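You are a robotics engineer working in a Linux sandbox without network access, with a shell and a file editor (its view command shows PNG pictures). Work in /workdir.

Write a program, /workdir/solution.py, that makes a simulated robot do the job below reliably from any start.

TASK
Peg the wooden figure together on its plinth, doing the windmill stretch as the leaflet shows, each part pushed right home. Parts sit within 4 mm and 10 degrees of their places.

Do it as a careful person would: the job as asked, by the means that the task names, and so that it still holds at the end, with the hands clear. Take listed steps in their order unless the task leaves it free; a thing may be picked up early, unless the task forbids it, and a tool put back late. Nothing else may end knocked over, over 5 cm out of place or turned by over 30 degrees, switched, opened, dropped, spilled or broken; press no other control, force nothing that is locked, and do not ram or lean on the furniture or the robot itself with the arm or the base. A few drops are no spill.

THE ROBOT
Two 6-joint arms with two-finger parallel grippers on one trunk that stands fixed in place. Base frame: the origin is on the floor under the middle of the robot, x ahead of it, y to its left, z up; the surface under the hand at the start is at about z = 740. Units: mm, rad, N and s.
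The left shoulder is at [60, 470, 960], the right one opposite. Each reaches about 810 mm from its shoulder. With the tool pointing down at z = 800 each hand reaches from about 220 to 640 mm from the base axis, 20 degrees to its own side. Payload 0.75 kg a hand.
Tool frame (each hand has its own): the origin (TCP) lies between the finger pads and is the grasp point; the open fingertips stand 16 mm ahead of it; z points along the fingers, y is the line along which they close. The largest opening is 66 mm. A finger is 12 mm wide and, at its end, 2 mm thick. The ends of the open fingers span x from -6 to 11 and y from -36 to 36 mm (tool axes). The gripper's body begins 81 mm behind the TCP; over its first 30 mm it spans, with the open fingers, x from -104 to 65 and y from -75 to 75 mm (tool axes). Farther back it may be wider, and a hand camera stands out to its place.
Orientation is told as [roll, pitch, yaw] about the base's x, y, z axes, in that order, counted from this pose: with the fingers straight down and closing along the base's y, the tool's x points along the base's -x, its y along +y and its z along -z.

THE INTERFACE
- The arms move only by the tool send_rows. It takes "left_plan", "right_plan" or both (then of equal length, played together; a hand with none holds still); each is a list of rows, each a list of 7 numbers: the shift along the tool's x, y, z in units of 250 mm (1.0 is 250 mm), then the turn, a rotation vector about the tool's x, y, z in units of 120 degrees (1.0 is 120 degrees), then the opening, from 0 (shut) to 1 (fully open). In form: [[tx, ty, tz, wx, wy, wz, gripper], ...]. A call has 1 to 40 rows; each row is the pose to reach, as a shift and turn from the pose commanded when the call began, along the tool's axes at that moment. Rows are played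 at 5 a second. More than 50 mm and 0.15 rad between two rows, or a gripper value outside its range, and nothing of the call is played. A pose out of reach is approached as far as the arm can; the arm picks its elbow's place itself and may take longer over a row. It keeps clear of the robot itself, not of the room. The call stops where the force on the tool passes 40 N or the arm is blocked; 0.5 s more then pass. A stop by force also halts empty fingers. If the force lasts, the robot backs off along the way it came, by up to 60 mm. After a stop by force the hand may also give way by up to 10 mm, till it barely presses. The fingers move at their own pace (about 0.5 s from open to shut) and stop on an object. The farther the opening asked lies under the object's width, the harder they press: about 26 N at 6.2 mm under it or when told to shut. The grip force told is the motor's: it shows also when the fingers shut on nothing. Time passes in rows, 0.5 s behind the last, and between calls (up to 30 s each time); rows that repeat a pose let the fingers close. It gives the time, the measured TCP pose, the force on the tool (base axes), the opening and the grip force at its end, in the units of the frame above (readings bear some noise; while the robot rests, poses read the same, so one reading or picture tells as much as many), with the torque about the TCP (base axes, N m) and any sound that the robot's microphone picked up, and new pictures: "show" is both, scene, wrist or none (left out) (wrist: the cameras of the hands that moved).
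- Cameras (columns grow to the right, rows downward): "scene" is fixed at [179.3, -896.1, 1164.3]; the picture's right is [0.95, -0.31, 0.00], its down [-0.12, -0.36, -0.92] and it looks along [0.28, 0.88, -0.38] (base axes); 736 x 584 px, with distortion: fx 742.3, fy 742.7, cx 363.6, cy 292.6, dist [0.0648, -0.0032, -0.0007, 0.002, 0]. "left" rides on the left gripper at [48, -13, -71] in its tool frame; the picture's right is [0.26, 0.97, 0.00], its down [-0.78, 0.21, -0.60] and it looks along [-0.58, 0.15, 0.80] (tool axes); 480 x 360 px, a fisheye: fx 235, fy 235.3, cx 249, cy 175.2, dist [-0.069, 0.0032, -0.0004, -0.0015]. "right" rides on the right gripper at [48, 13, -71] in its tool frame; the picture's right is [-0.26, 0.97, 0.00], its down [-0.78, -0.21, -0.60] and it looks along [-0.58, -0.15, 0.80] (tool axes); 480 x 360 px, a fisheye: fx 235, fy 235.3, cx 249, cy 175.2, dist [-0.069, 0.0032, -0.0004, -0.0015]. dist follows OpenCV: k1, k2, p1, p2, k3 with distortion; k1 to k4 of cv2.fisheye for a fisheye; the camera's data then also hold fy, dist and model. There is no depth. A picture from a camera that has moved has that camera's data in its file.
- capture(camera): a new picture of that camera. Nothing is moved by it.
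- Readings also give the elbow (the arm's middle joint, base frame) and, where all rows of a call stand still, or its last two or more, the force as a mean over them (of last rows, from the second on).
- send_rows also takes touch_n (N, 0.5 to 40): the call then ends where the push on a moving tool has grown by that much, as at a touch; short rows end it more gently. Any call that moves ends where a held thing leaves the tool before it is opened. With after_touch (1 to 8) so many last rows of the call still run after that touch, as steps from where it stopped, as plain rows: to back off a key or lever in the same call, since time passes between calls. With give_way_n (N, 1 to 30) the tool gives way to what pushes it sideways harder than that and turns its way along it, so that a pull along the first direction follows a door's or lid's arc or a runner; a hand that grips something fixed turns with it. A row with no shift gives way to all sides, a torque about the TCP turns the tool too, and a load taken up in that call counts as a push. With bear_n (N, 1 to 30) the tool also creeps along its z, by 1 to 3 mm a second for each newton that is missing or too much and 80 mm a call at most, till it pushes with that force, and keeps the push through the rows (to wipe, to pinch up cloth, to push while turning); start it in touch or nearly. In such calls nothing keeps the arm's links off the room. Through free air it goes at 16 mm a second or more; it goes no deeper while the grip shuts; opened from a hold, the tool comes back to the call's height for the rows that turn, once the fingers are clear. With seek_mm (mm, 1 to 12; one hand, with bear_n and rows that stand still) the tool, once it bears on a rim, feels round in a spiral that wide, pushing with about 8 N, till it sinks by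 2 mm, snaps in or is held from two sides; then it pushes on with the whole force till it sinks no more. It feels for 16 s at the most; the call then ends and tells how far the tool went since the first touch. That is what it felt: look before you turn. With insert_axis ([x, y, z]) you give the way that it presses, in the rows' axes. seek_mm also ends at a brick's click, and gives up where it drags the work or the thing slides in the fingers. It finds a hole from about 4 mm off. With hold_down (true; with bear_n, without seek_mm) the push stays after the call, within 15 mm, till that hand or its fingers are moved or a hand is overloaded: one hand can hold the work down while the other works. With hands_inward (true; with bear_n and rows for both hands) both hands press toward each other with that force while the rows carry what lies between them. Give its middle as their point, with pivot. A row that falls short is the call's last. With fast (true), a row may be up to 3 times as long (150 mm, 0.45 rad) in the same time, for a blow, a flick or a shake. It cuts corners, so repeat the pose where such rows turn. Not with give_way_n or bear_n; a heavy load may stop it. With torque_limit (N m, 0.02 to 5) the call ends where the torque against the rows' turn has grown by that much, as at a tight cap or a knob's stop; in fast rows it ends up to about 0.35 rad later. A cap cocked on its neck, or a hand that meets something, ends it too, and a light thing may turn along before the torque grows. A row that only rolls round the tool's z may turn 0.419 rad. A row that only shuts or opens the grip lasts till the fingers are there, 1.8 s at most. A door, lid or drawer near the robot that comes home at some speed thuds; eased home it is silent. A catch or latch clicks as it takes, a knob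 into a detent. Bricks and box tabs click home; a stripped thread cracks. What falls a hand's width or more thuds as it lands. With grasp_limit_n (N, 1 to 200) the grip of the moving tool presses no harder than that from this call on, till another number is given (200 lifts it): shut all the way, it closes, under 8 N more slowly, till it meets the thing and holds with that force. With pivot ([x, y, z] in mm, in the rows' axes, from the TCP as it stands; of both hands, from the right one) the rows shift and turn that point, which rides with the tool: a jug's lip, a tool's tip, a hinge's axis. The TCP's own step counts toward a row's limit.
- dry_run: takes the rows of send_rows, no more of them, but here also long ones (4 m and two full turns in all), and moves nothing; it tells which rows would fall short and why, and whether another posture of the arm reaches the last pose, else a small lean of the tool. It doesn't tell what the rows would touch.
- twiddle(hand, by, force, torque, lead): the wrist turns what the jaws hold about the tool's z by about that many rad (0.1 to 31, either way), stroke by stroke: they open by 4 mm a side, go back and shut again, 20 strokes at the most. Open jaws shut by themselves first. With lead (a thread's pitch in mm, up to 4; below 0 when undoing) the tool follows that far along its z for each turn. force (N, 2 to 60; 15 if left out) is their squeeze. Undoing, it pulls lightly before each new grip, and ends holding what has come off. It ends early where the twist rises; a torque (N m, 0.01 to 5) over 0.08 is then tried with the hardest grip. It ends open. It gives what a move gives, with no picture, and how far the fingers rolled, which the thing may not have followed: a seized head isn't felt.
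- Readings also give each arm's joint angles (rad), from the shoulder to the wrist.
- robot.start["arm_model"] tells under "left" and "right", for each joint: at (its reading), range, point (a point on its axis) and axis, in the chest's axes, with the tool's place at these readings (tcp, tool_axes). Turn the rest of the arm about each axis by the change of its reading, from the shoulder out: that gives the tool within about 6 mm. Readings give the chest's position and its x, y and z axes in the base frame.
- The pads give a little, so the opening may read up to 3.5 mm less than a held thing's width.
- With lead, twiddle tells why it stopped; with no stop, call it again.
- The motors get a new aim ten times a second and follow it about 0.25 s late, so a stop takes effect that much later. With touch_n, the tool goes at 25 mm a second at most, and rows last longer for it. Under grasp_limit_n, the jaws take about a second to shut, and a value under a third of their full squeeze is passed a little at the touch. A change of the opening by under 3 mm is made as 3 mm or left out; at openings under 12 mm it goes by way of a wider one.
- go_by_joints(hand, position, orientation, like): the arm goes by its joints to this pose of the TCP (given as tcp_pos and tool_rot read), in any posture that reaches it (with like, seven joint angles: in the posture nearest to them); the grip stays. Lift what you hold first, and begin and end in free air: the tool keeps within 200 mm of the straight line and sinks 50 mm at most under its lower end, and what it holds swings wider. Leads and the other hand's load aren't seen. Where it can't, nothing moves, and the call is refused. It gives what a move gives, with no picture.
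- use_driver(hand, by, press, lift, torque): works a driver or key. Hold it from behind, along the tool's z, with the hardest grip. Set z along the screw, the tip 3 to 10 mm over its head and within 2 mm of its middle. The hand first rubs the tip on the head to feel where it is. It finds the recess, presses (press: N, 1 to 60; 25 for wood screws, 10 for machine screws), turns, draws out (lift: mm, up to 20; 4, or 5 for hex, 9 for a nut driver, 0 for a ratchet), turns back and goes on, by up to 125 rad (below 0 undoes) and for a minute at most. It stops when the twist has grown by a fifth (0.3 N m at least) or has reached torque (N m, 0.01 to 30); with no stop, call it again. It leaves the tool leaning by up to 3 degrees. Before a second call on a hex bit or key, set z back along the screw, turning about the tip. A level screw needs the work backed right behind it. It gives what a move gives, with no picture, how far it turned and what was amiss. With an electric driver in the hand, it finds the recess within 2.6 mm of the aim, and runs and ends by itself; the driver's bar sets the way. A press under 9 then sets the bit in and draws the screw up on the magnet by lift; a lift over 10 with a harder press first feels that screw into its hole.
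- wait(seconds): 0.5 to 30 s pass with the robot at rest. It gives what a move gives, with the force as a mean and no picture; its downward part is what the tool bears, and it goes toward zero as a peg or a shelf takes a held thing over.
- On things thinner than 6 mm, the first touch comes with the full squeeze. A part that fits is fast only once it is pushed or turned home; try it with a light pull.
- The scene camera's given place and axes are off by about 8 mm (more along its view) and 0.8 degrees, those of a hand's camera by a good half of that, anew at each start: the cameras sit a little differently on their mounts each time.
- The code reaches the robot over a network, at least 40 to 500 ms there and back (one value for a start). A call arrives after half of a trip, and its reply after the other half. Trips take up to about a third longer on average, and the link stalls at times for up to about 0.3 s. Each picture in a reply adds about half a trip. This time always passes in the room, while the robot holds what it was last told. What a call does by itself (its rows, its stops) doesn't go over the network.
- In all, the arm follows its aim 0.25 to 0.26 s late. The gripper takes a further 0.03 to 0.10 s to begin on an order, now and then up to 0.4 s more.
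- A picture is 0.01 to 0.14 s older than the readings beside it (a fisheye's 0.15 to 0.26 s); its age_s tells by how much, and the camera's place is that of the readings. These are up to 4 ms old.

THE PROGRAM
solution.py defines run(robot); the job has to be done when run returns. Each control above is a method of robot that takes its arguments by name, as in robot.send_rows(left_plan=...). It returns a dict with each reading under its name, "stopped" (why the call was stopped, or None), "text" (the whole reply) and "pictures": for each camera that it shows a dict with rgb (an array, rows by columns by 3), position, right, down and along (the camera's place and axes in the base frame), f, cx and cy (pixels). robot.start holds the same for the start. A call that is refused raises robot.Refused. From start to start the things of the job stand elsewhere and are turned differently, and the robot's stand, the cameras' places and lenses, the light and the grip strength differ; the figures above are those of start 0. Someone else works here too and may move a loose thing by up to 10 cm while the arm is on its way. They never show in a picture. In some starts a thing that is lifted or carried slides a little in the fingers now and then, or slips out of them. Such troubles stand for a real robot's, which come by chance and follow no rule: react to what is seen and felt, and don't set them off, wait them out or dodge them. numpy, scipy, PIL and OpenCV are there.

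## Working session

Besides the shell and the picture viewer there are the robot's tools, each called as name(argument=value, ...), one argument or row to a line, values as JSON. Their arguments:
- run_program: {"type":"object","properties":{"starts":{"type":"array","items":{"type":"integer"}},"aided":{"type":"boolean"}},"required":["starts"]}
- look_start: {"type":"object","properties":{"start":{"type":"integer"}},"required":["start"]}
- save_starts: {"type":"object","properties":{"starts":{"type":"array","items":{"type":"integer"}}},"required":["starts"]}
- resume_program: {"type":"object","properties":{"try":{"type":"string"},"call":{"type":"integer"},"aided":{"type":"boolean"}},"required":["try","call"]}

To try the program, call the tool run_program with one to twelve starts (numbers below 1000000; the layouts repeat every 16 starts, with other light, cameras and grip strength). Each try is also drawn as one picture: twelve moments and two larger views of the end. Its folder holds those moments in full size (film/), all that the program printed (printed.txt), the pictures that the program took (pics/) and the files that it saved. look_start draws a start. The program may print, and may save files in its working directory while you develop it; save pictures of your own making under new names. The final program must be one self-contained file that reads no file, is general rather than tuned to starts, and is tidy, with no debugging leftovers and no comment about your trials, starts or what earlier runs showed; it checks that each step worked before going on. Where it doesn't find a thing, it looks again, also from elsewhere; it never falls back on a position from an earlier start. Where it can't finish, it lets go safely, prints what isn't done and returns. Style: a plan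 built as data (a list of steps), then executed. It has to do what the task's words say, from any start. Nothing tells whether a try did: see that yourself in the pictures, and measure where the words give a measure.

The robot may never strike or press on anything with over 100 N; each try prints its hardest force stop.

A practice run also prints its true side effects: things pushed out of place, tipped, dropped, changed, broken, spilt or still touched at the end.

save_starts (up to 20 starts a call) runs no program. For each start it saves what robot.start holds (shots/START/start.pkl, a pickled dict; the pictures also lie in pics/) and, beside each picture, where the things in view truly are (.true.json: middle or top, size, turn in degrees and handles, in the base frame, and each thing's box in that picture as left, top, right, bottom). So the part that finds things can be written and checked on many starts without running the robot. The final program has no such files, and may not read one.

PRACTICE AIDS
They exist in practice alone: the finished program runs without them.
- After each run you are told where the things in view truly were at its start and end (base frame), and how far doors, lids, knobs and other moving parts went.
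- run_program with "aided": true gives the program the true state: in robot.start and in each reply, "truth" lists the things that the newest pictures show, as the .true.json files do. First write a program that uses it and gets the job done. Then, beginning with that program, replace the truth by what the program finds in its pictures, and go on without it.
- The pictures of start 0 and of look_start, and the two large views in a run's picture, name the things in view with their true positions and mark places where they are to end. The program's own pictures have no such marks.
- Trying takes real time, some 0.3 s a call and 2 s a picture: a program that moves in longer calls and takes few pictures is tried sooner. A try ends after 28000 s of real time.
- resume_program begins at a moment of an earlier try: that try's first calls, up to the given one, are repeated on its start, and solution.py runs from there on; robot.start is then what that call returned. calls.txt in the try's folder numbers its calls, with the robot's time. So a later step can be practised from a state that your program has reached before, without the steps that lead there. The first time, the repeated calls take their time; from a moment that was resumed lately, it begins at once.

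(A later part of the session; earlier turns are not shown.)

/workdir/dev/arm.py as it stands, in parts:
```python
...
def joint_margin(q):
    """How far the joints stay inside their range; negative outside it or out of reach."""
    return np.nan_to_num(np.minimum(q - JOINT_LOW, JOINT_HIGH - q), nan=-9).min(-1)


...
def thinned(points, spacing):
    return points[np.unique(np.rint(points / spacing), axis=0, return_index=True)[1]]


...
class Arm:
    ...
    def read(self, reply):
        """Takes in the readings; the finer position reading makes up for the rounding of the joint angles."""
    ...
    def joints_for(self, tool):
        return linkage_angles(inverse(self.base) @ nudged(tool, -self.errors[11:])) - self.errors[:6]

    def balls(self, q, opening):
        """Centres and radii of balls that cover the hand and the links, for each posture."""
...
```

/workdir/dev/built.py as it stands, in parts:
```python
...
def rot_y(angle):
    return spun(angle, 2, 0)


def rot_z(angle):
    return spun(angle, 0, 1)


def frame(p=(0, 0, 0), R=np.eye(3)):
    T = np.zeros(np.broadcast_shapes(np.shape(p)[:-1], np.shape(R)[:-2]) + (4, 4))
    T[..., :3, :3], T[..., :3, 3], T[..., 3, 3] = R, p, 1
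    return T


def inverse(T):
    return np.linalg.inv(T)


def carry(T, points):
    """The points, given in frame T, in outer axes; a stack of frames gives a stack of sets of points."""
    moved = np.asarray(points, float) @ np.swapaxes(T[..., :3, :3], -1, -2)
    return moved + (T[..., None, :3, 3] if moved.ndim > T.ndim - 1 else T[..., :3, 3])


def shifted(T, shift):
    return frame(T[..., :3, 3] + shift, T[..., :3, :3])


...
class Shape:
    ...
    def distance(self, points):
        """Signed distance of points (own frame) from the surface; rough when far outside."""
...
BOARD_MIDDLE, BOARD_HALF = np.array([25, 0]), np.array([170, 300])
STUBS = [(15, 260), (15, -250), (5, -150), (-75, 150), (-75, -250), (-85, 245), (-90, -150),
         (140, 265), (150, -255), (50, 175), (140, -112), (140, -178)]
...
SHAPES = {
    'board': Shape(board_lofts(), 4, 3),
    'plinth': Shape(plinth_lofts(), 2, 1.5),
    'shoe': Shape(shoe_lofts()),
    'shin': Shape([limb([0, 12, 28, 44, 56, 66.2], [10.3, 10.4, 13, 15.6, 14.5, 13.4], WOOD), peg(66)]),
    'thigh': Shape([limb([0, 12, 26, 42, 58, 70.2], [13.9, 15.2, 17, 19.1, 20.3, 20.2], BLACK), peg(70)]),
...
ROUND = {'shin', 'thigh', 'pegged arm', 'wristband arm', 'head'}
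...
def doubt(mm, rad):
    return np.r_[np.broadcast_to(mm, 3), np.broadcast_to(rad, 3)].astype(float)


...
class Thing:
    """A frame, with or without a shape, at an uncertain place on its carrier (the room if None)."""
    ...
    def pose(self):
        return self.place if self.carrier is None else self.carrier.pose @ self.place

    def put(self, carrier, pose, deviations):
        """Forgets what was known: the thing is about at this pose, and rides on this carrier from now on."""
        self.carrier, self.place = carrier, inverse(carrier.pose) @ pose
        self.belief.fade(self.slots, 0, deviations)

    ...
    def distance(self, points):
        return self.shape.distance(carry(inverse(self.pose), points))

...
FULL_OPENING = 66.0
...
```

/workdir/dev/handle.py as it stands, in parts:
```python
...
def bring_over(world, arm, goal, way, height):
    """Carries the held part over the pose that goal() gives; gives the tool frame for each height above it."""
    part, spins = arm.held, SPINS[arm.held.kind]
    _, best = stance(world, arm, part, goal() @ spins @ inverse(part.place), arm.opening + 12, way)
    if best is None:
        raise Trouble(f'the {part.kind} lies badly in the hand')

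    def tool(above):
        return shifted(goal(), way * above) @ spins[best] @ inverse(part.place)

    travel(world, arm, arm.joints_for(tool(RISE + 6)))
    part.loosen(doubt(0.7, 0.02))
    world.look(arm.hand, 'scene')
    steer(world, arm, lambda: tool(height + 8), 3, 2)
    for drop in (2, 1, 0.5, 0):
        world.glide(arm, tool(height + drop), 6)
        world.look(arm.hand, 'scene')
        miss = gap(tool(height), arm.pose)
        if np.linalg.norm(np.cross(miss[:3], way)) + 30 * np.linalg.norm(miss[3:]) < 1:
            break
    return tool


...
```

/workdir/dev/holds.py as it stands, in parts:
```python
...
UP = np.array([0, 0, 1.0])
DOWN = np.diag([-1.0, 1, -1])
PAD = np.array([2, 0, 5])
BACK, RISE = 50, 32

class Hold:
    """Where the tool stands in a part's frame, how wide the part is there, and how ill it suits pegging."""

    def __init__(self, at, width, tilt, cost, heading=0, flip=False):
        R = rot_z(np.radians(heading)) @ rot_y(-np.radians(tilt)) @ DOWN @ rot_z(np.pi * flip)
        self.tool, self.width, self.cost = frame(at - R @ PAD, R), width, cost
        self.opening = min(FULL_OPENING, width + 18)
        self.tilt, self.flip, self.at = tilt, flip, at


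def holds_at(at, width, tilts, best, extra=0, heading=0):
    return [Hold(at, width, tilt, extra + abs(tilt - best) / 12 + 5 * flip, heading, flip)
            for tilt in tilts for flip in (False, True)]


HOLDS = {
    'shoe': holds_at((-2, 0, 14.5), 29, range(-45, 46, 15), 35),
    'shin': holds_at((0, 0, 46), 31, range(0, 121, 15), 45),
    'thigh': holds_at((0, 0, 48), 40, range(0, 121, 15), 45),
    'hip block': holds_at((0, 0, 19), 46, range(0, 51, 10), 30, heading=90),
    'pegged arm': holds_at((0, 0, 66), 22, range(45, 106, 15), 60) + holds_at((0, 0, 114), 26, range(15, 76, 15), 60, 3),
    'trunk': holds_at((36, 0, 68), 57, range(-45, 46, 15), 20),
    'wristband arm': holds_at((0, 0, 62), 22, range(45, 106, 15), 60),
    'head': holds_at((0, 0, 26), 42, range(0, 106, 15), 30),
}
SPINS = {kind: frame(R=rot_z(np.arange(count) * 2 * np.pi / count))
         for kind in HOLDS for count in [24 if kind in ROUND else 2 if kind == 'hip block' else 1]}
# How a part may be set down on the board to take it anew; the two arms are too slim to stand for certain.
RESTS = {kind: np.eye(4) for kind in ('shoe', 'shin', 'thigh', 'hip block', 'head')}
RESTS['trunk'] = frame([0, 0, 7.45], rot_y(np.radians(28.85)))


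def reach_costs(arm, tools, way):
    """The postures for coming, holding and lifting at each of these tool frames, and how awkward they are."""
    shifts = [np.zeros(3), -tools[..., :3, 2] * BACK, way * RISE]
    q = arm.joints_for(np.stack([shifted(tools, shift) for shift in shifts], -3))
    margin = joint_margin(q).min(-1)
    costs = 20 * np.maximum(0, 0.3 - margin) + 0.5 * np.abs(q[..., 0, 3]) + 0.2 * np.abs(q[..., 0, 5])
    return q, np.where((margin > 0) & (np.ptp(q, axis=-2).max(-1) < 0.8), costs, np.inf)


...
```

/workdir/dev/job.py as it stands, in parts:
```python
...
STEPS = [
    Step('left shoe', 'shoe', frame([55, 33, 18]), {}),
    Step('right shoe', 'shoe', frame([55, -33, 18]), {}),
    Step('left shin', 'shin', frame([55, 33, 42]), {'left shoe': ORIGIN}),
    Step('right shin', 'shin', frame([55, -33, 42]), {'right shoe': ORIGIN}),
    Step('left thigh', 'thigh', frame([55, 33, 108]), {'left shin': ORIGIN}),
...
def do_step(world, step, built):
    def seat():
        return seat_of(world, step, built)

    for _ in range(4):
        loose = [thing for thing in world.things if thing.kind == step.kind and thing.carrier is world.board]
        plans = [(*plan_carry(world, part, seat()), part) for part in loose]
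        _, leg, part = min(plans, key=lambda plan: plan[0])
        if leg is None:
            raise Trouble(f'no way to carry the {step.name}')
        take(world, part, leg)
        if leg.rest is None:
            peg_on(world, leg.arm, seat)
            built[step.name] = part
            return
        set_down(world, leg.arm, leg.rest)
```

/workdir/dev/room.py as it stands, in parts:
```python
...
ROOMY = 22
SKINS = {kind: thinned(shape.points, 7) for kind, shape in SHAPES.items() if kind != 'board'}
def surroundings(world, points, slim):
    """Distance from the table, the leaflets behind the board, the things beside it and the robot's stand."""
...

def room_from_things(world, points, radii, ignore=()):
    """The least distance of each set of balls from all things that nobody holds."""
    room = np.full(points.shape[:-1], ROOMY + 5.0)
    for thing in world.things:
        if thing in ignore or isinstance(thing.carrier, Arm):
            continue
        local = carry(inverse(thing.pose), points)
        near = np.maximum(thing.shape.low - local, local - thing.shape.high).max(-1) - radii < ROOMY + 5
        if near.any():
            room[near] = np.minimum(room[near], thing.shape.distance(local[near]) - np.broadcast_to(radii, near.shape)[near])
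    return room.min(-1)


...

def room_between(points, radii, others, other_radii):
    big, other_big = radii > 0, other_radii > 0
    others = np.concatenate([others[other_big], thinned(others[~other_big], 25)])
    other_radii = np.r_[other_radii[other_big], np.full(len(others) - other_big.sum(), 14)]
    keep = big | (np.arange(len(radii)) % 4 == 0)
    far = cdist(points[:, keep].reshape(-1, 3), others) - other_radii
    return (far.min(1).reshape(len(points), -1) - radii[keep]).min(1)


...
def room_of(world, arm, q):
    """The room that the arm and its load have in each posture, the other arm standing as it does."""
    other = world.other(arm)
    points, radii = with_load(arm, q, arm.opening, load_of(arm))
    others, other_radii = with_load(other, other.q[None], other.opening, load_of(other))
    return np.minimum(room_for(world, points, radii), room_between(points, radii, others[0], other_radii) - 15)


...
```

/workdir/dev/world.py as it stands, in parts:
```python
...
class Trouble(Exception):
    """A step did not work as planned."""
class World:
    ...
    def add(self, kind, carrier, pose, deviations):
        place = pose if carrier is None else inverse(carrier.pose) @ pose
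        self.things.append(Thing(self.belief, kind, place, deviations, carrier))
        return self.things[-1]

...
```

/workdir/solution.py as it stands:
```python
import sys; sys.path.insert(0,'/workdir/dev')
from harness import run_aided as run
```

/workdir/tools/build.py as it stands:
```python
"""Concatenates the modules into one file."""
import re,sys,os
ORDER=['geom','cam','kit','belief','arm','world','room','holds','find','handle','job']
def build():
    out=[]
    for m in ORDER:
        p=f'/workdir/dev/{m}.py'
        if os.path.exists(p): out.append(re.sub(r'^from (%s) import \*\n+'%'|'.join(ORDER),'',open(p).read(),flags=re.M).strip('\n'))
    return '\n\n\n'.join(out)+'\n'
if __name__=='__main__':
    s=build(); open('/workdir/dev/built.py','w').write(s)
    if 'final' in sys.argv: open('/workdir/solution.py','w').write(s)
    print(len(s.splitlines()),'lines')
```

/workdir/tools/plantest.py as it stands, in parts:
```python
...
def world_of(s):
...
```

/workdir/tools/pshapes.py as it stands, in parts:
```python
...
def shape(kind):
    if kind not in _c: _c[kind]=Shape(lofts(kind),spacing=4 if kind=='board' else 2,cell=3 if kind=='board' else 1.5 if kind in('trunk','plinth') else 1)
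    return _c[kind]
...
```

```bash
cd /workdir && python3 - <<'EOF'
p='/workdir/dev/room.py'; s=open(p).read()
old=s[s.index('def room_from_things('):s.index('def room_between(')]
new='''def room_from(things, points, radii):
    """The least distance of each set of balls from these things."""
    room = np.full(points.shape[:-1], ROOMY + 5.0)
    for thing in things:
        local = carry(inverse(thing.pose), points)
        near = np.maximum(thing.shape.low - local, local - thing.shape.high).max(-1) - radii < ROOMY + 5
        if near.any():
            room[near] = np.minimum(room[near], thing.shape.distance(local[near]) - np.broadcast_to(radii, near.shape)[near])
    return room.min(-1)


def room_for(world, things, points, radii):
    return np.minimum((surroundings(world, points, radii == 0) - radii).min(-1), room_from(things, points, radii))


def standing(world, *but):
    """The things that no hand holds."""
    return [thing for thing in world.things if thing not in but and not isinstance(thing.carrier, Arm)]


'''
s=s.replace(old,new).replace("room_for(world, points, radii), room_between","room_for(world, standing(world), points, radii), room_between")
open(p,'w').write(s)
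p='/workdir/dev/holds.py'; s=open(p).read()
s=s[:s.index('class Hold:')]+'''class Hold:
    """Where the tool stands in a part's frame, how wide the part is there, and how ill it suits pegging."""

    def __init__(self, at, width, tilt, cost, heading=0, flip=False, pad=PAD):
        R = rot_z(np.radians(heading)) @ rot_y(-np.radians(tilt)) @ DOWN @ rot_z(np.pi * flip)
        self.tool, self.width, self.cost = frame(at - R @ pad, R), width, cost
        self.opening = min(FULL_OPENING, width + 18)
        self.tilt, self.flip, self.at = tilt, flip, at
        self.risk = 2 * flip + 4 * np.isinf(cost)


def holds_at(at, width, tilts, best, extra=0, heading=0):
    return [Hold(at, width, tilt, extra + abs(tilt - best) / 12 + 3 * flip, heading, flip)
            for tilt in tilts for flip in (False, True)]


def holds_by_peg(height, headings=(0,)):
    """Holds with the fingertips on the peg that a part has on top: good for carrying only."""
    return [Hold((0, 0, height + 8.2), 8, tilt, np.inf, heading, pad=TIP) for tilt in (10, 30, 45, 60) for heading in headings]


HOLDS = {
    'shoe': holds_at((-2, 0, 14.5), 29, range(-45, 46, 15), 35) + holds_by_peg(24, range(0, 360, 20)),
    'shin': holds_at((0, 0, 46), 31, range(0, 121, 15), 45) + holds_by_peg(66),
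    'thigh': holds_at((0, 0, 48), 40, range(0, 121, 15), 45) + holds_by_peg(70),
    'hip block': holds_at((0, 0, 19), 46, range(0, 51, 10), 30, heading=90) + holds_by_peg(34, range(0, 180, 20)),
    'pegged arm': holds_at((0, 0, 66), 22, range(45, 106, 15), 60) + holds_at((0, 0, 114), 26, range(15, 76, 15), 60, 3),
    'trunk': holds_at((36, 0, 68), 57, range(-45, 46, 15), 20),
    'wristband arm': holds_at((0, 0, 62), 22, range(45, 106, 15), 60),
    'head': holds_at((0, 0, 26), 42, range(0, 106, 15), 30),
}
SPINS = {kind: frame(R=rot_z(np.arange(count) * 2 * np.pi / count))
         for kind in HOLDS for count in [36 if kind in ROUND else 2 if kind == 'hip block' else 1]}


def reach_costs(arm, tools, way):
    """The postures for coming, holding and lifting at each of these tool frames, and how awkward they are."""
    shifts = [np.zeros(3), -tools[..., :3, 2] * BACK, way * RISE]
    q = arm.joints_for(np.stack([shifted(tools, shift) for shift in shifts], -3))
    margin = joint_margin(q).min(-1)
    costs = 20 * np.maximum(0, 0.3 - margin) + 0.5 * np.abs(q[..., 0, 3]) + 0.2 * np.abs(q[..., 0, 5])
    return q, np.where((margin > 0) & (np.ptp(q, axis=-2).max(-1) < 0.8), costs, np.inf)


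def stance(world, things, arm, tools, opening, way):
    """The cost and the index of the best of these tool frames for taking or leaving a part among the things."""
    q, costs = reach_costs(arm, tools, way)
    best = np.inf, None
    for i in np.argsort(costs):
        if costs[i] >= best[0]:
            break
        points, radii = arm.balls(np.concatenate([q[i], (q[i, :1] + q[i, 1:]) / 2]), opening)
        palm, fingers = radii > 0, points[:, radii == 0]
        room = room_for(world, things, points[:, palm], radii[palm]).min() - 3
        if room > 2 and room_for(world, things, fingers, 0).min() > 1.2:
            room = min(room, room_for(world, things, fingers + 7 * UP, 0).min() + 3)
            best = min(best, (costs[i] + 10 * (max(0, 15 - room) / 12) ** 2, i), key=lambda found: found[0])
    return best


def free_rests(world, things, kind):
    """Poses in which such a part can stand on the board among the things, and how hemmed in it is there."""
    rest = shifted(RESTS[kind], -carry(RESTS[kind], SHAPES[kind].centre) * (1, 1, 0))
    turns = np.radians([0] if kind in ROUND else np.arange(0, 360 / len(SPINS[kind]), 20))
    spots = np.stack(np.meshgrid(np.arange(-125, 180, 20), np.arange(-280, 281, 20), 0), -1).reshape(-1, 1, 3)
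    places = (frame(spots, rot_z(turns)) @ rest).reshape(-1, 4, 4)
    foot = thinned(SKINS[kind][carry(rest, SKINS[kind])[:, 2] < 9], 8)
    low = carry(places, foot)[..., :2]
    inside = (BOARD_HALF - np.abs(low - BOARD_MIDDLE)).min((1, 2)) > 5
    poses = world.board.pose @ places[inside & (cdist(low.reshape(-1, 2), STUBS).reshape(len(low), -1).min(1) > 12)]
    room = room_from(things, carry(poses, thinned(SKINS[kind], 14) + 12 * UP), 0)
    room = np.minimum(room, room_from([thing for thing in things if thing is not world.board], carry(poses, foot), 0))
    return poses[room > 8], np.maximum(0, 16 - room[room > 8]) / 3


class Leg:
    """One carry: this arm takes the part by this hold and leaves it at the rest, or on its seat if that is None."""

    def __init__(self, part, arm, hold, spin, rest):
        self.part, self.arm, self.hold, self.spin, self.rest = part, arm, hold, spin, rest


def plan_carry(world, part, seat, now, later=None, shunned=()):
    """The cost and the legs of the best way to bring the part to its seat.

    It is taken from among the things of now; with later, it is first put by, to be fetched from among those.
    """
    grips = [(arm, hold) for arm in world.arms.values() for hold in HOLDS[part.kind]]
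    around = now if later is None else now + [thing for thing in later if thing not in now]
    rests, hemmed = free_rests(world, around, part.kind)
    poses = np.concatenate([[part.pose, seat], rests])
    ways = np.array([UP, seat[:3, 2]] + [UP] * len(rests))
    spins = SPINS[part.kind]
    costs = np.array([reach_costs(arm, poses[:, None] @ spins @ hold.tool, ways[:, None])[1].min(1) for arm, hold in grips])
    extras = np.zeros_like(costs) + [[hold.risk / 2] for _, hold in grips]
    extras[:, 0] += [15 * list(shunned).count(grip) for grip in grips]
    extras[:, 1] += [hold.cost for _, hold in grips]
    extras[:, 2:] += 5 + hemmed
    chosen = {}
    for _ in range(1500):
        total, path = cheapest(costs + extras, later is not None)
        if np.isinf(total):
            break
        unchecked = [edge for edge in path[:1] + path[::-1] if edge not in chosen]
        if not unchecked:
            return total, [Leg(part, *grips[grip], spins[chosen[grip, start]], None if end == 1 else poses[end])
                           for (grip, start), (_, end) in zip(path[::2], path[1::2])]
        for grip, at in unchecked:
            arm, hold = grips[grip]
            things = now if at == 0 else around if at > 1 else later or now
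            costs[grip, at], chosen[grip, at] = stance(world, things, arm, poses[at] @ spins @ hold.tool, hold.opening, ways[at])
            if np.isinf(costs[grip, at]):
                break
    return np.inf, []


def cheapest(costs, by_a_rest):
    """The best path of (grip, pose) pairs from pose 0 to pose 1, through up to two of the other poses."""
    taken, history, best = costs[:, 0], [], (np.inf, [])
    for legs in range(1, 4 if costs.shape[1] > 2 else 2):
        if legs > 1:
            left = taken[:, None] + costs[:, 2:]
            again = left.min(0) + costs[:, 2:]
            history.append((left, again))
            taken = again.min(1)
        grip = np.argmin(taken + costs[:, 1])
        total, path = taken[grip] + costs[grip, 1], [(grip, 1)]
        for left, again in reversed(history):
            rest = np.argmin(again[grip])
            path = [(np.argmin(left[:, rest]), rest + 2), (grip, rest + 2)] + path
            grip = path[0][0]
        if total < best[0] and (legs > 1 or not by_a_rest):
            best = total, [(grip, 0)] + path
    return best
'''
s=s.replace("PAD = np.array([2, 0, 5])","PAD, TIP = np.array([2, 0, 5]), np.array([3.6, 0, 12])")
s=s.replace("SPINS = {","RESTS = {kind: frame([0, 0, 7.45], rot_y(np.radians(28.85))) if kind == 'trunk' else np.eye(4) for kind in HOLDS}\nSPINS = {")
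open(p,'w').write(s)
p='/workdir/dev/handle.py'; s=open(p).read()
s=s.replace("stance(world, arm, part, goal()","stance(world, standing(world), arm, goal()")
open(p,'w').write(s)
p='/workdir/dev/job.py'; s=open(p).read()
s=s.replace("""        plans = [(*plan_carry(world, part, seat()), part) for part in loose]
        _, leg, part = min(plans, key=lambda plan: plan[0])
        if leg is None:
            raise Trouble(f'no way to carry the {step.name}')
""","""        _, legs = min([plan_carry(world, part, seat(), standing(world, part)) for part in loose], key=lambda plan: plan[0])
        if not legs:
            raise Trouble(f'no way to carry the {step.name}')
        leg, part = legs[0], legs[0].part
""")
open(p,'w').write(s)
p='/workdir/tools/plantest.py'; s=open(p).read()
s=s[:s.index("if __name__")]+'''def txt(plan):
    return '+'.join('%s%d%s%s'%(l.arm.hand[0].upper(),l.hold.tilt,'f'*l.hold.flip,'p'*(l.hold.width<9)) for l in plan[1])+'(%.0f)'%plan[0]
if __name__=='__main__':
  for s in map(int,sys.argv[1:]):
    w=world_of(s); out=[]; t0=time.time(); first=[Thing(w.belief,t.kind,t.pose) for t in w.things[2:]]; index={t:i for i,t in enumerate(w.things[2:])}
    for step in STEPS:
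        seat=w.plinth.pose@step.place
        ps=[p for p in w.things if p.kind==step.kind and p.carrier is w.board]
        if not ps: part=w.add(step.kind,w.board,np.eye(4),doubt(1,.01)); out.append('?')
        else:
            plan,part=min([(plan_carry(w,p,seat,standing(w,p)),p) for p in ps],key=lambda x:x[0][0]); out.append(step.kind[:4]+':'+txt(plan))
            if plan[0]>25: out[-1]+='/early:'+txt(plan_carry(w,part,seat,w.things[:2]+[g for i,g in enumerate(first) if i!=index[part]],standing(w,part)))
        part.put(w.plinth,seat,doubt(1,.01))
    print(s,*[o for o in out if '+' in o or 'inf' in o or '?' in o],'%.0fs'%(time.time()-t0),flush=True)
'''
open(p,'w').write(s)
EOF
python3 tools/build.py; (python3 tools/plantest.py 0 1 2 3 4 5 6 7 > /tmp/p1 2>&1 &  python3 tools/plantest.py 8 9 10 11 12 13 14 15 > /tmp/p2 2>&1; wait); cat /tmp/p1 /tmp/p2
```

```text
1314 lines
0 trun:L30+R15(16) head:(inf)/early:R30+R30(18) 28s
1 shoe:R30p+R45(29)/early:R30p+R45(29) ? trun:L45+R45(28)/early:L45+R45(32) 11s
2 shin:L30+R45(16) 9s
3 ? thig:L0+R30(15) hip :(inf)/early:R30p+R40(27) trun:L45+R45(28)/early:L45+R45(28) 9s
4 thig:L15+R30(15) hip :R45p+R30(24) trun:L45+R15(19) 9s
5 ? hip :R30p+R50(26)/early:R30p+R50(26) 8s
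6 ? thig:L15+R30(15) hip :R30p+R50(27)/early:R30p+R50(27) trun:L45+R-15+R30(37)/early:L30+R-15f+R30(43) 9s
7 shoe:R10p+R45(26)/early:R10p+R45(26) shoe:L10p+R30f(29)/early:L10p+R30f(29) ? trun:L30+R45(20) 14s
8 27s
9 shin:L45p+R45(23) hip :R10p+R40(22) trun:L30+R45(21) 9s
10 shoe:R-15+R45(21) shin:L0+R30(15) trun:(inf)/early:(inf) 11s
11 shoe:L0+R15(19) ? 8s
12 shoe:R-15+R45(22) shoe:R30p+R45(26)/early:R30p+R15(26) shin:L15+R30(15) thig:L45p+R30(25)/early:L45p+R30(25) hip :R10p+R40(22) trun:L15+R45(22) 18s
13 shoe:R10p+R0(22) shoe:R30p+R0(22) shin:L45p+R45(22) 14s
14 ? 10s
15 thig:L60p+R30(30)/early:L60p+R45(30) trun:L45+R15(19) 10s
```

run_program(
  starts=[2],
  aided=true,
)

```text
start 2: the program ran to its end; ended at 64 s after 47 calls; force stops 0; side effects: fig shoe l is still touched; picture: runs/011_start2/film.png
truly, at the start (base frame, mm): toy shoe middle [361.0, -4.0, 766.0], turned 36.0 degrees; toy shoe middle [276.0, -243.0, 766.0], turned -169.0 degrees; figure shin middle [503.0, 110.0, 787.0], turned 5.0 degrees; figure shin middle [337.0, -311.0, 787.0], turned 165.0 degrees; figure thigh middle [392.0, 118.0, 789.0], turned 145.0 degrees; figure thigh middle [424.0, -465.0, 789.0], turned -139.0 degrees; hip block middle [549.0, -339.0, 771.0], turned -111.0 degrees; pegged arm middle [550.0, 90.0, 821.0], turned -90.0 degrees; figure trunk middle [498.0, 0.0, 807.0], turned -90.0 degrees; wristband arm middle [560.0, -430.0, 813.0], turned -90.0 degrees; figure head middle [549.0, -166.0, 780.0], turned 129.0 degrees; weighted plinth middle [410.0, -175.0, 763.0], turned -90.0 degrees; figure kit board middle [435.0, -175.0, 778.0], turned -90.0 degrees; kneading disc middle [438.0, -575.0, 751.0], turned -90.0 degrees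; kneading disc middle [320.0, -575.0, 751.0], turned -90.0 degrees; figure leaflet middle [767.0, -112.0, 873.0], turned -78.0 degrees
truly, at the end (base frame, mm): toy shoe middle [362.0, -5.0, 794.0], turned 37.0 degrees; toy shoe middle [451.0, -142.0, 784.0], turned -91.0 degrees; figure shin middle [503.0, 110.0, 787.0], turned 5.0 degrees; figure shin middle [337.0, -311.0, 787.0], turned 165.0 degrees; figure thigh middle [392.0, 118.0, 789.0], turned 145.0 degrees; figure thigh middle [424.0, -465.0, 789.0], turned -139.0 degrees; hip block middle [549.0, -339.0, 771.0], turned -111.0 degrees; pegged arm middle [550.0, 90.0, 821.0], turned -90.0 degrees; figure trunk middle [498.0, 0.0, 807.0], turned -90.0 degrees; wristband arm middle [560.0, -430.0, 813.0], turned -90.0 degrees; figure head middle [549.0, -166.0, 780.0], turned 129.0 degrees; weighted plinth middle [410.0, -175.0, 763.0], turned -90.0 degrees; figure kit board middle [435.0, -175.0, 778.0], turned -90.0 degrees; figure leaflet middle [767.0, -112.0, 873.0], turned -78.0 degrees
FAILED
```

```bash
cd /workdir
cut -c1-220 runs/011_start2/notes.txt
```

```text
[1]    look    
[2]    look    
[2]    look    
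[2] == take shoe right tilt 0  at (-2, 0, 14.5) t=0 -> seat
[5]    look 58/77 shoe mid[ 281.1 -243.4  767. ] tilt0.0 true [ 276 -243  766] yaw-79 tilt0 foot749 
[7]    look 56/78 shoe mid[ 281.2 -243.1  767. ] tilt0.0 true [ 276 -243  766] yaw-79 tilt0 foot749 
[9]    look 54/84 shoe mid[ 281.5 -242.8  766.8] tilt0.0 true [ 276 -243  766] yaw-79 tilt0 foot749 
[12]    look 42/71 shoe mid[ 280.2 -243.3  766.7] grip[ 0.8  0.1 -0.4 -0.7  0.8  0.2] true [ 275 -244  767] yaw-79 tilt0 foot749 
[14]    look 42/71 shoe mid[ 282.4 -241.7  801.6] grip[ 0.8  0.  -0.4 -0.6  0.9  0.3] true [ 277 -242  802] yaw-79 tilt1 foot784 
[14]    holds 28.5 None
[14]  - bring
[17]    look 31/71 30/36 shoe mid[ 453.7 -144.7  813.9] rel[-2.9 -3.5 29.2  0.4  0.2  0.4] grip[ 0.9  0.1 -0.2 -1.1  0.4 -0.1] true [ 448 -145  814] yaw0 tilt1 foot796 
[19]    look 32/71 shoe mid[ 458.6 -140.2  808.5] rel[ 2.   0.9 23.9  0.  -0.1 -0.1] grip[ 0.9  0.2 -0.2 -1.3  0.5 -0.2] true [ 453 -141  808] yaw-1 tilt1 foot790 
[22]    look 30/69 25/33 shoe mid[ 455.1 -140.4  800.3] rel[-1.5  0.8 15.6 -0.1 -0.3 -0.1] grip[ 0.9  0.2 -0.1 -1.3  0.5 -0.2] true [ 449 -141  800] yaw-1 tilt1 foot782 
[25]    look 31/69 27/35 shoe mid[ 457.  -140.6  799.4] rel[ 0.3  0.6 14.7  0.2 -0.   0.4] grip[ 0.9  0.1 -0.1 -1.2  0.5 -0.2] true [ 451 -141  799] yaw0 tilt1 foot781 
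[26]    press [ 5.7  4.6 10.6] open 28.5 shoe mid[ 457.3 -141.5  784.5] rel[ 0.7 -0.4 -0.1 -0.2 -0.  -0.4] grip[ 0.9  0.1 -0.1 -1.2  0.5 -0.2]
[27]    press [0.7 1.  9.9] open 28.5 shoe mid[ 457.4 -141.3  784.4] rel[ 0.8 -0.2 -0.2 -0.3 -0.  -0.3] grip[ 0.9  0.1 -0.1 -1.2  0.5 -0.2]
[28]    press [-1.1 -1.6 15.5] open 28.8 shoe mid[ 457.8 -141.   783.6] rel[ 1.3  0.1 -1.  -0.3 -0.1 -0.2] grip[ 0.9  0.1 -0.1 -1.2  0.5 -0.2]
[29]    press [ 1.4  0.6 21.8] open 28.5 shoe mid[ 457.9 -141.2  783.2] rel[ 1.4 -0.1 -1.4 -0.4 -0.2 -0.2] grip[ 0.9  0.1 -0.1 -1.2  0.5 -0.2]
[30]    press [2.5 2.4 8.2] open 28.5 shoe mid[ 457.8 -140.8  783.1] rel[ 1.2  0.2 -1.5 -0.4 -0.1 -0.6] grip[ 0.9  0.1 -0.1 -1.2  0.5 -0.2]
[32]    look 35/71 22/34 shoe mid[ 457.4 -141.1  784.7] rel[ 0.3 -0.5 -0.3  1.   0.2 -1.3] grip[ 1.5 -0.4 -1.3 -0.8  1.9  0.6] true [ 451 -142  785] yaw-1 tilt0 foot767 
[32]  - let go
[36]    look 56/77 47/65 shoe mid[ 457.2 -141.   784.8] rel[ 0.4 -0.7  0.1  0.2  1.1 -1.5] true [ 451 -142  784] yaw-1 tilt0 foot767 
[36]    plinth [ 0.4  0.6  0.  -0.   0.   0.1] true [ 410 -175  763] yaw0 tilt0 foot749
[36] == take shoe right tilt 0  at (-2, 0, 14.5) t=46 -> seat
[38]    look 61/75 shoe mid[366.4  -3.3 766.8] tilt0.0 true [361  -4 766] yaw126 tilt0 foot749 
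[40]    look 66/79 shoe mid[366.4  -3.4 766.8] tilt0.1 true [361  -4 766] yaw126 tilt0 foot749 
[42]    look 62/86 shoe mid[366.4  -3.4 766.8] tilt0.1 true [361  -4 766] yaw126 tilt0 foot749 
[45]    look 52/72 shoe mid[367.   -2.4 767. ] grip[ 0.3  0.2 -1.7 -0.7  0.6 -0.6] true [362  -3 767] yaw126 tilt0 foot749 
[47]    look 49/71 shoe mid[366.5  -4.3 794.3] grip[ 0.4  0.2 -1.6 -0.8  1.  -0.7] true [362  -5 794] yaw127 tilt1 foot776 
[47]    holds 28.5 None
[47]  - bring
[47] Traceback (most recent call last):
  File "/workdir/dev/harness.py", line 93, in run_aided
    for step in STEPS: B.do_step(w,step,built)
                       ~~~~~~~~~^^^^^^^^^^^^^^
  File "/workdir/dev/built.py", line 1311, in do_step
    peg_on(world, leg.arm, seat)
    ~~~~~~^^^^^^^^^^^^^^^^^^^^^^
  File "/workdir/dev/built.py", line 1250, in peg_on
    tool = bring_over(world, arm, seat, way, 14)
  File "/workdir/dev/harness.py", line 50, in new
    r=old(*a,**k)
  File "/workdir/dev/built.py", line 1201, in bring_over
    raise Trouble(f'the {part.kind} lies badly in the hand')
built.Trouble: the shoe lies badly in the hand
```

```bash
cd /workdir && python3 - <<'EOF'
p='/workdir/dev/holds.py'; s=open(p).read()
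s=s.replace("(-2, 0, 14.5), 29","(-2, 0, 16.5), 29")
s=s.replace("def stance(world, things, arm, tools, opening, way):","def stance(world, things, arm, tools, opening, way, least=2):")
s=s.replace("if room > 2 and room_for(world, things, fingers, 0).min() > 1.2:","if room > least and room_for(world, things, fingers, 0).min() > least:")
open(p,'w').write(s)
p='/workdir/dev/handle.py'; s=open(p).read()
s=s.replace("arm.opening + 12, way)","arm.opening + 12, way, -1.5)")
open(p,'w').write(s)
EOF
python3 tools/build.py
```

```text
1314 lines
```

run_program(
  starts=[2],
  aided=true,
)

```text
start 2: the program ran to its end; ended at 417 s after 322 calls; force stops 1, the hardest at 40 N; side effects: fig trunk is still touched; picture: runs/012_start2/film.png
truly, at the start (base frame, mm): toy shoe middle [361.0, -4.0, 766.0], turned 36.0 degrees; toy shoe middle [276.0, -243.0, 766.0], turned -169.0 degrees; figure shin middle [503.0, 110.0, 787.0], turned 5.0 degrees; figure shin middle [337.0, -311.0, 787.0], turned 165.0 degrees; figure thigh middle [392.0, 118.0, 789.0], turned 145.0 degrees; figure thigh middle [424.0, -465.0, 789.0], turned -139.0 degrees; hip block middle [549.0, -339.0, 771.0], turned -111.0 degrees; pegged arm middle [550.0, 90.0, 821.0], turned -90.0 degrees; figure trunk middle [498.0, 0.0, 807.0], turned -90.0 degrees; wristband arm middle [560.0, -430.0, 813.0], turned -90.0 degrees; figure head middle [549.0, -166.0, 780.0], turned 129.0 degrees; weighted plinth middle [410.0, -175.0, 763.0], turned -90.0 degrees; figure kit board middle [435.0, -175.0, 778.0], turned -90.0 degrees; kneading disc middle [438.0, -575.0, 751.0], turned -90.0 degrees; kneading disc middle [320.0, -575.0, 751.0], turned -90.0 degrees; figure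 leaflet middle [767.0, -112.0, 873.0], turned -78.0 degrees
truly, at the end (base frame, mm): toy shoe middle [454.0, -205.0, 784.0], turned -90.0 degrees; toy shoe middle [454.0, -139.0, 784.0], turned -90.0 degrees; figure shin middle [468.0, -204.0, 829.0], turned 168.0 degrees; figure shin middle [468.0, -139.0, 829.0], turned -162.0 degrees; figure thigh middle [468.0, -205.0, 897.0], turned -130.0 degrees; figure thigh middle [468.0, -139.0, 897.0], turned -83.0 degrees; hip block middle [468.0, -172.0, 949.0], turned -89.0 degrees; pegged arm middle [368.0, -172.0, 839.0], turned -87.0 degrees; figure trunk middle [504.0, 4.0, 808.0], turned -90.0 degrees; wristband arm middle [562.0, -427.0, 813.0], turned -90.0 degrees; figure head middle [553.0, -163.0, 780.0], turned 128.0 degrees; figure kit board middle [439.0, -171.0, 778.0], turned -90.0 degrees; weighted plinth middle [414.0, -172.0, 763.0], turned -90.0 degrees; figure leaflet middle [767.0, -112.0, 873.0], turned -78.0 degrees
FAILED
```

```bash
cd /workdir; cat > tools/brief.py <<'EOF'
"""brief.py RUN [from to]: the notes without the routine looks."""
import sys,re,glob
d=sorted(glob.glob(f'/workdir/runs/{sys.argv[1]}*'))[0]
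L=open(d+'/notes.txt').read().split('\n')
lo,hi=(int(sys.argv[2]),int(sys.argv[3])) if len(sys.argv)>3 else (0,1e9)
n=0
for i,l in enumerate(L):
    m=re.match(r'\[(\d+)\]',l)
    if m: n=int(m[1])
    if not lo<=n<=hi: continue
    nxt=L[i+1] if i+1<len(L) else ''
    if 'all' not in sys.argv and ' look ' in l and ' look ' in nxt: continue
    if ' - bring' in l or ' - let go' in l: continue
    l=re.sub(r'mid\[[^]]*\] ?','',l) if 'mid' not in sys.argv else l
    if ' press ' in l: l=re.sub(r' grip\[[^]]*\]','',l)
    print(re.sub(r'\[ ','[',re.sub(r' +',' ',l))[:230])
EOF
python3 tools/brief.py 012
```

```text
[2] look 
[2] == take shoe right tilt 0 at (-2, 0, 16.5) t=0 -> seat
[14] look 39/74 shoe grip[0.7 0.1 -0.8 -0.8 0.5 -0.1] true [278 -242 802] yaw-79 tilt1 foot784 
[14] holds 28.8 None
[22] look 32/71 29/35 shoe rel[-0.6 0.2 15.9 -0. -0.1 -0.1] grip[0.8 0.1 -0.6 -1.3 0.3 -0.3] true [450 -142 800] yaw-1 tilt1 foot782 
[23] press [-1.8 -2.6 8.3] open 28.5 shoe rel[0. 0. -0.5 -0.1 0.2 0.6]
[24] press [1.3 1. 11.6] open 28.8 shoe rel[0. -0.3 -0.8 -0.1 0.2 0.5]
[25] press [0.5 -0.3 14.7] open 28.8 shoe rel[0. -0.4 -1. -0.1 0.2 0.5]
[26] press [1.4 1.6 22.8] open 28.8 shoe rel[-0.2 -0.7 -3. -0. 0.2 0.5]
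[27] press [-1.2 -1.7 6.3] open 28.8 shoe rel[-0.3 -0.4 -3.1 -0.1 0.4 0.7]
[29] look 31/70 17/33 shoe rel[-0.5 -0.7 -0.6 1.7 0.3 -0.6] grip[1. -0.5 -3. -1.2 2. 1. ] true [451 -142 785] yaw0 tilt0 foot767 
[33] look 53/77 47/66 shoe rel[-0.2 -0.7 -0.1 0.6 0.6 -0.1] true [451 -142 784] yaw0 tilt0 foot767 
[33] plinth [0.3 0.6 0. 0. 0. 0.1] true [410 -175 763] yaw0 tilt0 foot749
[33] == take shoe right tilt 0 at (-2, 0, 16.5) t=45 -> seat
[45] look 41/71 shoe grip[1.7 0.4 -0.4 -1.5 0.9 -0.3] true [363 -5 793] yaw126 tilt1 foot776 
[45] holds 28.8 None
[59] look 30/72 29/45 shoe rel[-0.2 -0.5 13.9 0.3 -0.2 0.2] grip[1.7 0.1 -0.2 -1.3 0.7 -0. ] true [451 -208 799] yaw0 tilt1 foot781 
[60] press [1.9 -0.1 15.3] open 28.5 shoe rel[-0.1 -0.6 1.6 -0.3 0.3 -0.3]
[61] press [4.5 2.9 5.8] open 28.5 shoe rel[0.1 -0.5 -1. -0.4 0.3 -0.3]
[62] press [1.5 -0.4 12.5] open 28.8 shoe rel[0.7 -0.5 -1.3 -0.5 0.3 0. ]
[63] press [2.4 2.3 20.7] open 28.5 shoe rel[1.3 -0.6 -3.2 -0.7 0.2 -0.4]
[64] press [1.8 0.7 8.1] open 28.5 shoe rel[1.1 -0.4 -3.3 -0.7 0.3 -0.6]
[66] look 31/70 28/37 shoe rel[-0. -0.6 -0.8 1.9 0.3 -0.6] grip[2.7 -0.3 -2.7 -1.4 3.3 0. ] true [451 -208 785] yaw0 tilt0 foot767 
[70] look 46/80 61/71 shoe rel[0.2 -0.4 -0.3 0.7 0.3 -0.1] true [451 -208 784] yaw0 tilt0 foot767 
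[70] plinth [0.4 0.8 0.1 -0. 0. 0.1] true [410 -175 763] yaw0 tilt0 foot749
[70] == take shin right tilt 45 at (0, 0, 46) t=92 -> seat
[81] look 28/59 shin grip[-0.2 -0.1 -0.9 0.1 0.6 0.2] true [337 -311 820] yaw255 tilt1 foot781 
[81] holds 28.5 None
[92] look 17/60 16/18 shin rel[0.5 -0.3 14.6 0.1 0. -69.9] grip[-0.1 -0.3 -1.5 0.2 0.8 0.1] true [465 -142 845] yaw-70 tilt0 foot806 
[93] press [0.1 -1.2 7. ] open 28.5 shin rel[-0.1 0.1 -0.6 -0.2 -0.2 -70.3]
[94] press [2.3 1.3 11.9] open 28.3 shin rel[0.1 0.1 -1. -0.2 -0.3 -70.4]
[95] press [2.3 0.1 13.2] open 27.4 shin rel[0.1 -0.2 -3.8 0.1 -0.6 -70.4]
[96] press [3.5 -0.5 17.1] open 26.0 shin rel[-0.7 -1.1 -8.9 0.7 -0.9 -70.8]
[97] press [0.2 -0.3 2.4] open 26.0 shin rel[-0.4 -0.9 -9.1 0.6 -0.9 -70.7]
[99] look 4/43 6/9 shin rel[-0.8 -0.9 -9.1 -0.2 -1.6 -70.7] grip[-0.2 -0.7 -1.6 -0.5 0.7 0.7] true [463 -142 830] yaw-70 tilt2 foot791 
[103] look 7/45 17/36 shin rel[-0.5 -0.8 -8.7 0.6 -1.3 -70.7] true [465 -142 829] yaw-70 tilt0 foot791 
[103] plinth [0.3 0.7 0.1 -0. 0. 0.1] true [410 -175 763] yaw0 tilt0 foot749
[103] == take shin left tilt 30 at (0, 0, 46) t=130 -> [370.3 -74.8 749.3]
[115] look 29/50 shin grip[1.2 -0.3 -0.6 0.3 -0.4 -0.1] true [502 111 816] yaw96 tilt1 foot777 
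[115] holds 28.3 None
[123] look 28/56 15/21 shin rel[0.4 -0.4 7.4 -0.2 -0. 100.1] grip[1.1 -0.2 0. 0.5 -1.3 -0.2] true [366 -77 796] yaw102 tilt1 foot757 
[124] press [3.3 -4.7 8.5] open 28.3 shin rel[-1.5 -0.1 -1.1 0.1 0.2 99.7]
[125] press [4.4 -4.5 6.9] open 28.3 shin rel[-1.5 -0. -1.1 0.1 0.2 99.6]
[129] look 56/70 29/34 shin rel[-1.9 1. -1.4 0.3 -0.4 99.2] true [364 -75 787] yaw101 tilt0 foot749 
[129] plinth [0.3 0.6 0.1 -0. 0. 0.2] true [410 -175 763] yaw0 tilt0 foot749
[129] == take shin right tilt 45 at (0, 0, 46) t=166 -> seat
[147] look 33/38 shin grip[0.4 0.2 -1.6 0.3 -0.1 0.4] true [364 -76 819] yaw101 tilt0 foot781 
[147] holds 28.5 None
[156] look 22/29 19/19 shin rel[0.3 -0.2 16.2 -0.2 0. -100.1] grip[0.6 0.4 -1.3 0.2 -0.2 0.5] true [465 -208 845] yaw262 tilt0 foot807 
[157] press [-0.2 0.3 9.2] open 28.5 shin rel[-0.5 0.1 0.1 0.1 -0.3 -100.2]
[158] press [1. 0.8 12.4] open 28.3 shin rel[-0.7 -0.1 -0.7 0.1 -0.2 -100.3]
[159] press [-0.6 2. 12.2] open 27.1 shin rel[-1.6 -0.2 -3.6 0. 0.2 -99.9]
[160] press [2.4 3.1 18.2] open 26.0 shin rel[-2.5 0.5 -8.2 -0.1 0.8 -99.8]
[161] press [2.4 0.1 3.2] open 25.8 shin rel[-2.7 1.3 -8.4 0.2 0.4 -100.3]
[163] look 10/21 9/9 shin rel[-1.7 1.3 -8.3 1. 0.9 -100.1] grip[0.8 -0.6 -2. -0.5 -0.3 1.1] true [465 -209 829] yaw262 tilt0 foot791 
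[167] look 13/45 16/35 shin rel[-1.7 1.3 -9.5 0.7 1. -100. ] true [465 -208 829] yaw262 tilt0 foot791 
[167] plinth [0.3 0.7 0.2 -0. 0. 0.1] true [410 -175 763] yaw0 tilt0 foot749
[167] == take thigh right tilt 45 at (0, 0, 48) t=218 -> seat
[179] look 44/62 thigh grip[0.4 -0.2 -1.8 -0. 0.1 -0.2] true [421 -465 822] yaw-50 tilt0 foot781 
[179] holds 37.5 None
[187] look 48/60 16/20 thigh rel[0.4 0.5 18.1 -0.1 -0.3 10.2] grip[0.5 -0.1 -1.8 -0.3 0.3 -0.6] true [466 -144 908] yaw11 tilt0 foot867 BAD shin:5/34
[188] press [0.9 1.1 14.7] open 37.5 thigh rel[1.9 -1. 6.1 -0.6 -0. 9.9]
[189] press [-1.4 -2.5 11. ] open 37.5 thigh rel[1.9 -0.9 6.1 -0.5 0. 10.1]
[190] press [0.7 0. 16.5] open 36.8 thigh rel[1. -1.8 3.2 -0.3 -0. 10. ]
[191] press [0.7 -1.3 16.5] open 35.4 thigh rel[-1.3 -1.9 -2.7 0.5 -0.1 9.7]
[192] press [1.2 0.9 3. ] open 35.2 thigh rel[-0.4 -1.8 -3. 0.2 -0.1 9.6]
[194] look 11/52 5/21 thigh rel[0. -2.3 -2.5 0.9 -0.7 9.5] grip[-0.4 0. -1.6 -0.1 1.2 -0.6] true [464 -144 898] yaw10 tilt1 foot857 
[198] look 26/69 15/62 thigh rel[0.2 -1.9 -2.5 0.5 0.4 9.5] true [465 -143 897] yaw11 tilt0 foot857 
[198] plinth [0.3 0.7 0.2 -0. 0. 0.1] true [410 -175 763] yaw0 tilt0 foot749
[198] == take thigh right tilt 45 at (0, 0, 48) t=263 -> seat
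[209] look 53/70 thigh grip[-1. 0.4 0.1 -0.1 0.4 0.2] true [393 117 816] yaw235 tilt0 foot775 BAD trunk:12/43
[209] holds 38.0 None
[229] look 6/58 3/25 thigh rel[-0.6 -1.1 11.2 0.8 0.5 -40.4] grip[-0.7 0.3 -0.2 0.3 0.3 0.5] true [465 -207 901] yaw-40 tilt8 foot857 
[230] press [3.2 -0.9 15.1] open 37.0 thigh rel[1.2 0.8 5.7 -0.6 -0.7 -39.9]
[231] press [3.8 0. 14.2] open 36.8 thigh rel[3.1 -1.1 5.1 -0.6 -0.6 -40.4]
[232] press [1.9 -0.3 15.7] open 36.8 thigh rel[5.2 -3.2 4.7 -0.8 -0.6 -40.9]
[233] press [2.3 -0.2 16.7] open 35.2 thigh rel[7.4 -9.4 -3.2 -1.1 0.8 -41.1]
[234] press [4.9 0.1 6.1] open 35.2 thigh rel[7.6 -8.6 -3.1 -1.1 0.4 -41.2]
[236] look 9/60 5/21 thigh rel[7.4 -8. -2.6 -1.6 1.5 -41.2] grip[-1.6 -0.2 0. 0.1 1.6 0.6] true [472 -217 898] yaw-39 tilt6 foot855 BAD shin:6/31
[240] look 17/83 0/39 thigh rel[8. -8.9 -3.7 -2.4 1.5 -40.9] true [466 -208 897] yaw-39 tilt0 foot857 
[240] plinth [0.5 0.8 0.2 -0. 0. 0.2] true [410 -175 763] yaw0 tilt0 foot749
[240] == take hip block right tilt 0 at (0, 0, 19) t=313 -> seat
[255] look 75/88 hip block grip[0.2 0.7 0.8 -0.8 0.4 0.4] true [550 -339 803] yaw-21 tilt0 foot781 
[255] holds 46.7 None
[266] look 7/89 6/44 hip block rel[-0.2 0.8 18. -0.3 -0.2 0. ] grip[0.1 0.6 0.8 -0.5 0.3 0.2] true [468 -176 957] yaw2 tilt7 foot927 BAD thigh:6/60
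[267] press [4.2 2.9 14.5] open 46.7 hip block rel[2.8 2.6 14.7 -1.7 -1.1 -0.2]
[268] press [2.4 1.1 11.8] open 46.7 hip block rel[4.1 3. 14.1 -1.9 -1.3 -0.3]
[269] press [1.4 1. 14.9] open 46.5 hip block rel[6.2 3.6 14.5 -2.4 -1.6 -0.3]
[270] press [3.5 1.6 15.2] open 45.8 hip block rel[7.1 0.3 3.9 -1.9 -0.7 -0.4]
[271] press [3.6 2.5 5. ] open 45.8 hip block rel[7.7 0.4 3.8 -2. -0.7 -0.8]
[273] look 66/104 10/40 hip block rel[5.9 1.9 10.1 3.3 -0.3 -1.7] grip[-1.2 1.8 -5.6 -5.7 0.9 0.5] true [475 -177 950] yaw1 tilt4 foot925 BAD thigh:11/56
[277] look 2/130 1/58 hip block rel[5.7 -0. 3.3 3.8 0.4 -1.7] true [465 -175 950] yaw2 tilt0 foot927 BAD thigh:0/45
[277] plinth [0.4 0.7 0.2 -0. 0. 0.2] true [410 -175 763] yaw0 tilt0 foot749
[277] == take pegged arm left tilt 45 at (0, 0, 66) t=351 -> seat
[289] look 48/81 pegged arm grip[0.3 -1.2 -0.8 1. 0.4 -0.6] true [550 90 849] yaw0 tilt2 foot776 
[289] holds 20.9 None
[303] look 35/83 30/33 pegged arm rel[0.8 -0.2 16.6 -0.2 0.3 -0.1] grip[0.3 -1.2 0.7 1.3 -0.8 -0.4] true [366 -176 856] yaw1 tilt1 foot784 BAD thigh:1/45 hip bl:0/56
[304] press [2.6 -5.2 10.5] open 20.7 pegged arm rel[-0.5 -1.2 -0.4 0.5 0.1 0. ]
[305] press [1.9 -3.7 10.2] open 20.7 pegged arm rel[-0.5 -1.4 -0.4 0.4 0.1 0. ]
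[306] press [4.2 -8. 13.5] open 19.8 pegged arm rel[-0.5 -0.9 -4.2 0.4 0.1 0.2]
[307] press [5.1 -11.1 14.6] open 17.7 pegged arm rel[-1.8 0.8 -13.4 0.9 -0.3 0.4]
[308] press [2.8 -3.6 4.3] open 17.7 pegged arm rel[-1.9 0.3 -13.4 1.1 -0.4 0.5]
[310] look 2/58 6/19 pegged arm rel[-2.7 -0.5 -12.7 0.2 -0.9 0.5] grip[-0.5 -2.1 0.6 0.6 -0.7 0.4] true [363 -173 840] yaw3 tilt2 foot767 BAD thigh:1/45 hip bl:0/56
[314] look 20/95 23/44 pegged arm rel[-2.2 -1.1 -12.1 1.2 -0.2 0.6] true [365 -175 839] yaw3 tilt0 foot767 BAD thigh:1/45 hip bl:0/62
[314] plinth [0.4 0.8 0.2 -0. 0. 0.1] true [410 -175 763] yaw0 tilt0 foot749
[314] == take trunk right tilt 30 at (36, 0, 68) t=398 -> seat
[321] look 7/113 trunk tilt0.0 true [500 1 807] yaw0 tilt0 foot749 
[322] STOP stopped in row 3 (right hand): the force on the tool passed its limit at 40 N (the readings are from after the stop); the commanded pose is now the measured one
[322] TEXT ['stops so far: 1, the hardest at 40 N', 'stopped in row 3 (right hand): the force on the tool passed its limit at 40 N (the readings are from after the stop); the commanded pose is now the measured one']
[322] Traceback (most recent call last):
 File "/workdir/dev/harness.py", line 93, in run_aided
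 for step in STEPS: B.do_step(w,step,built)
 ~~~~~~~~~^^^^^^^^^^^^^^
 File "/workdir/dev/built.py", line 1309, in do_step
 take(world, part, leg)
 ~~~~^^^^^^^^^^^^^^^^^^
 File "/workdir/dev/harness.py", line 50, in new
 r=old(*a,**k)
 File "/workdir/dev/built.py", line 1185, in take
 steer(world, arm, lambda: tool(0), 1.8)
 ~~~~~^^^^^^^^^^^^^^^^^^^^^^^^^^^^^^^^^^
 File "/workdir/dev/built.py", line 1166, in steer
 world.glide(arm, goal(), 8)
 ~~~~~~~~~~~^^^^^^^^^^^^^^^^
 File "/workdir/dev/built.py", line 877, in glide
 self.move(arm, self.line(arm, goal), pace)
 ~~~~~~~~~^^^^^^^^^^^^^^^^^^^^^^^^^^^^^^^^^
 File "/workdir/dev/built.py", line 865, in move
 raise Trouble(f'the {arm.hand} arm was stopped on its way')
built.Trouble: the right arm was stopped on its way
```

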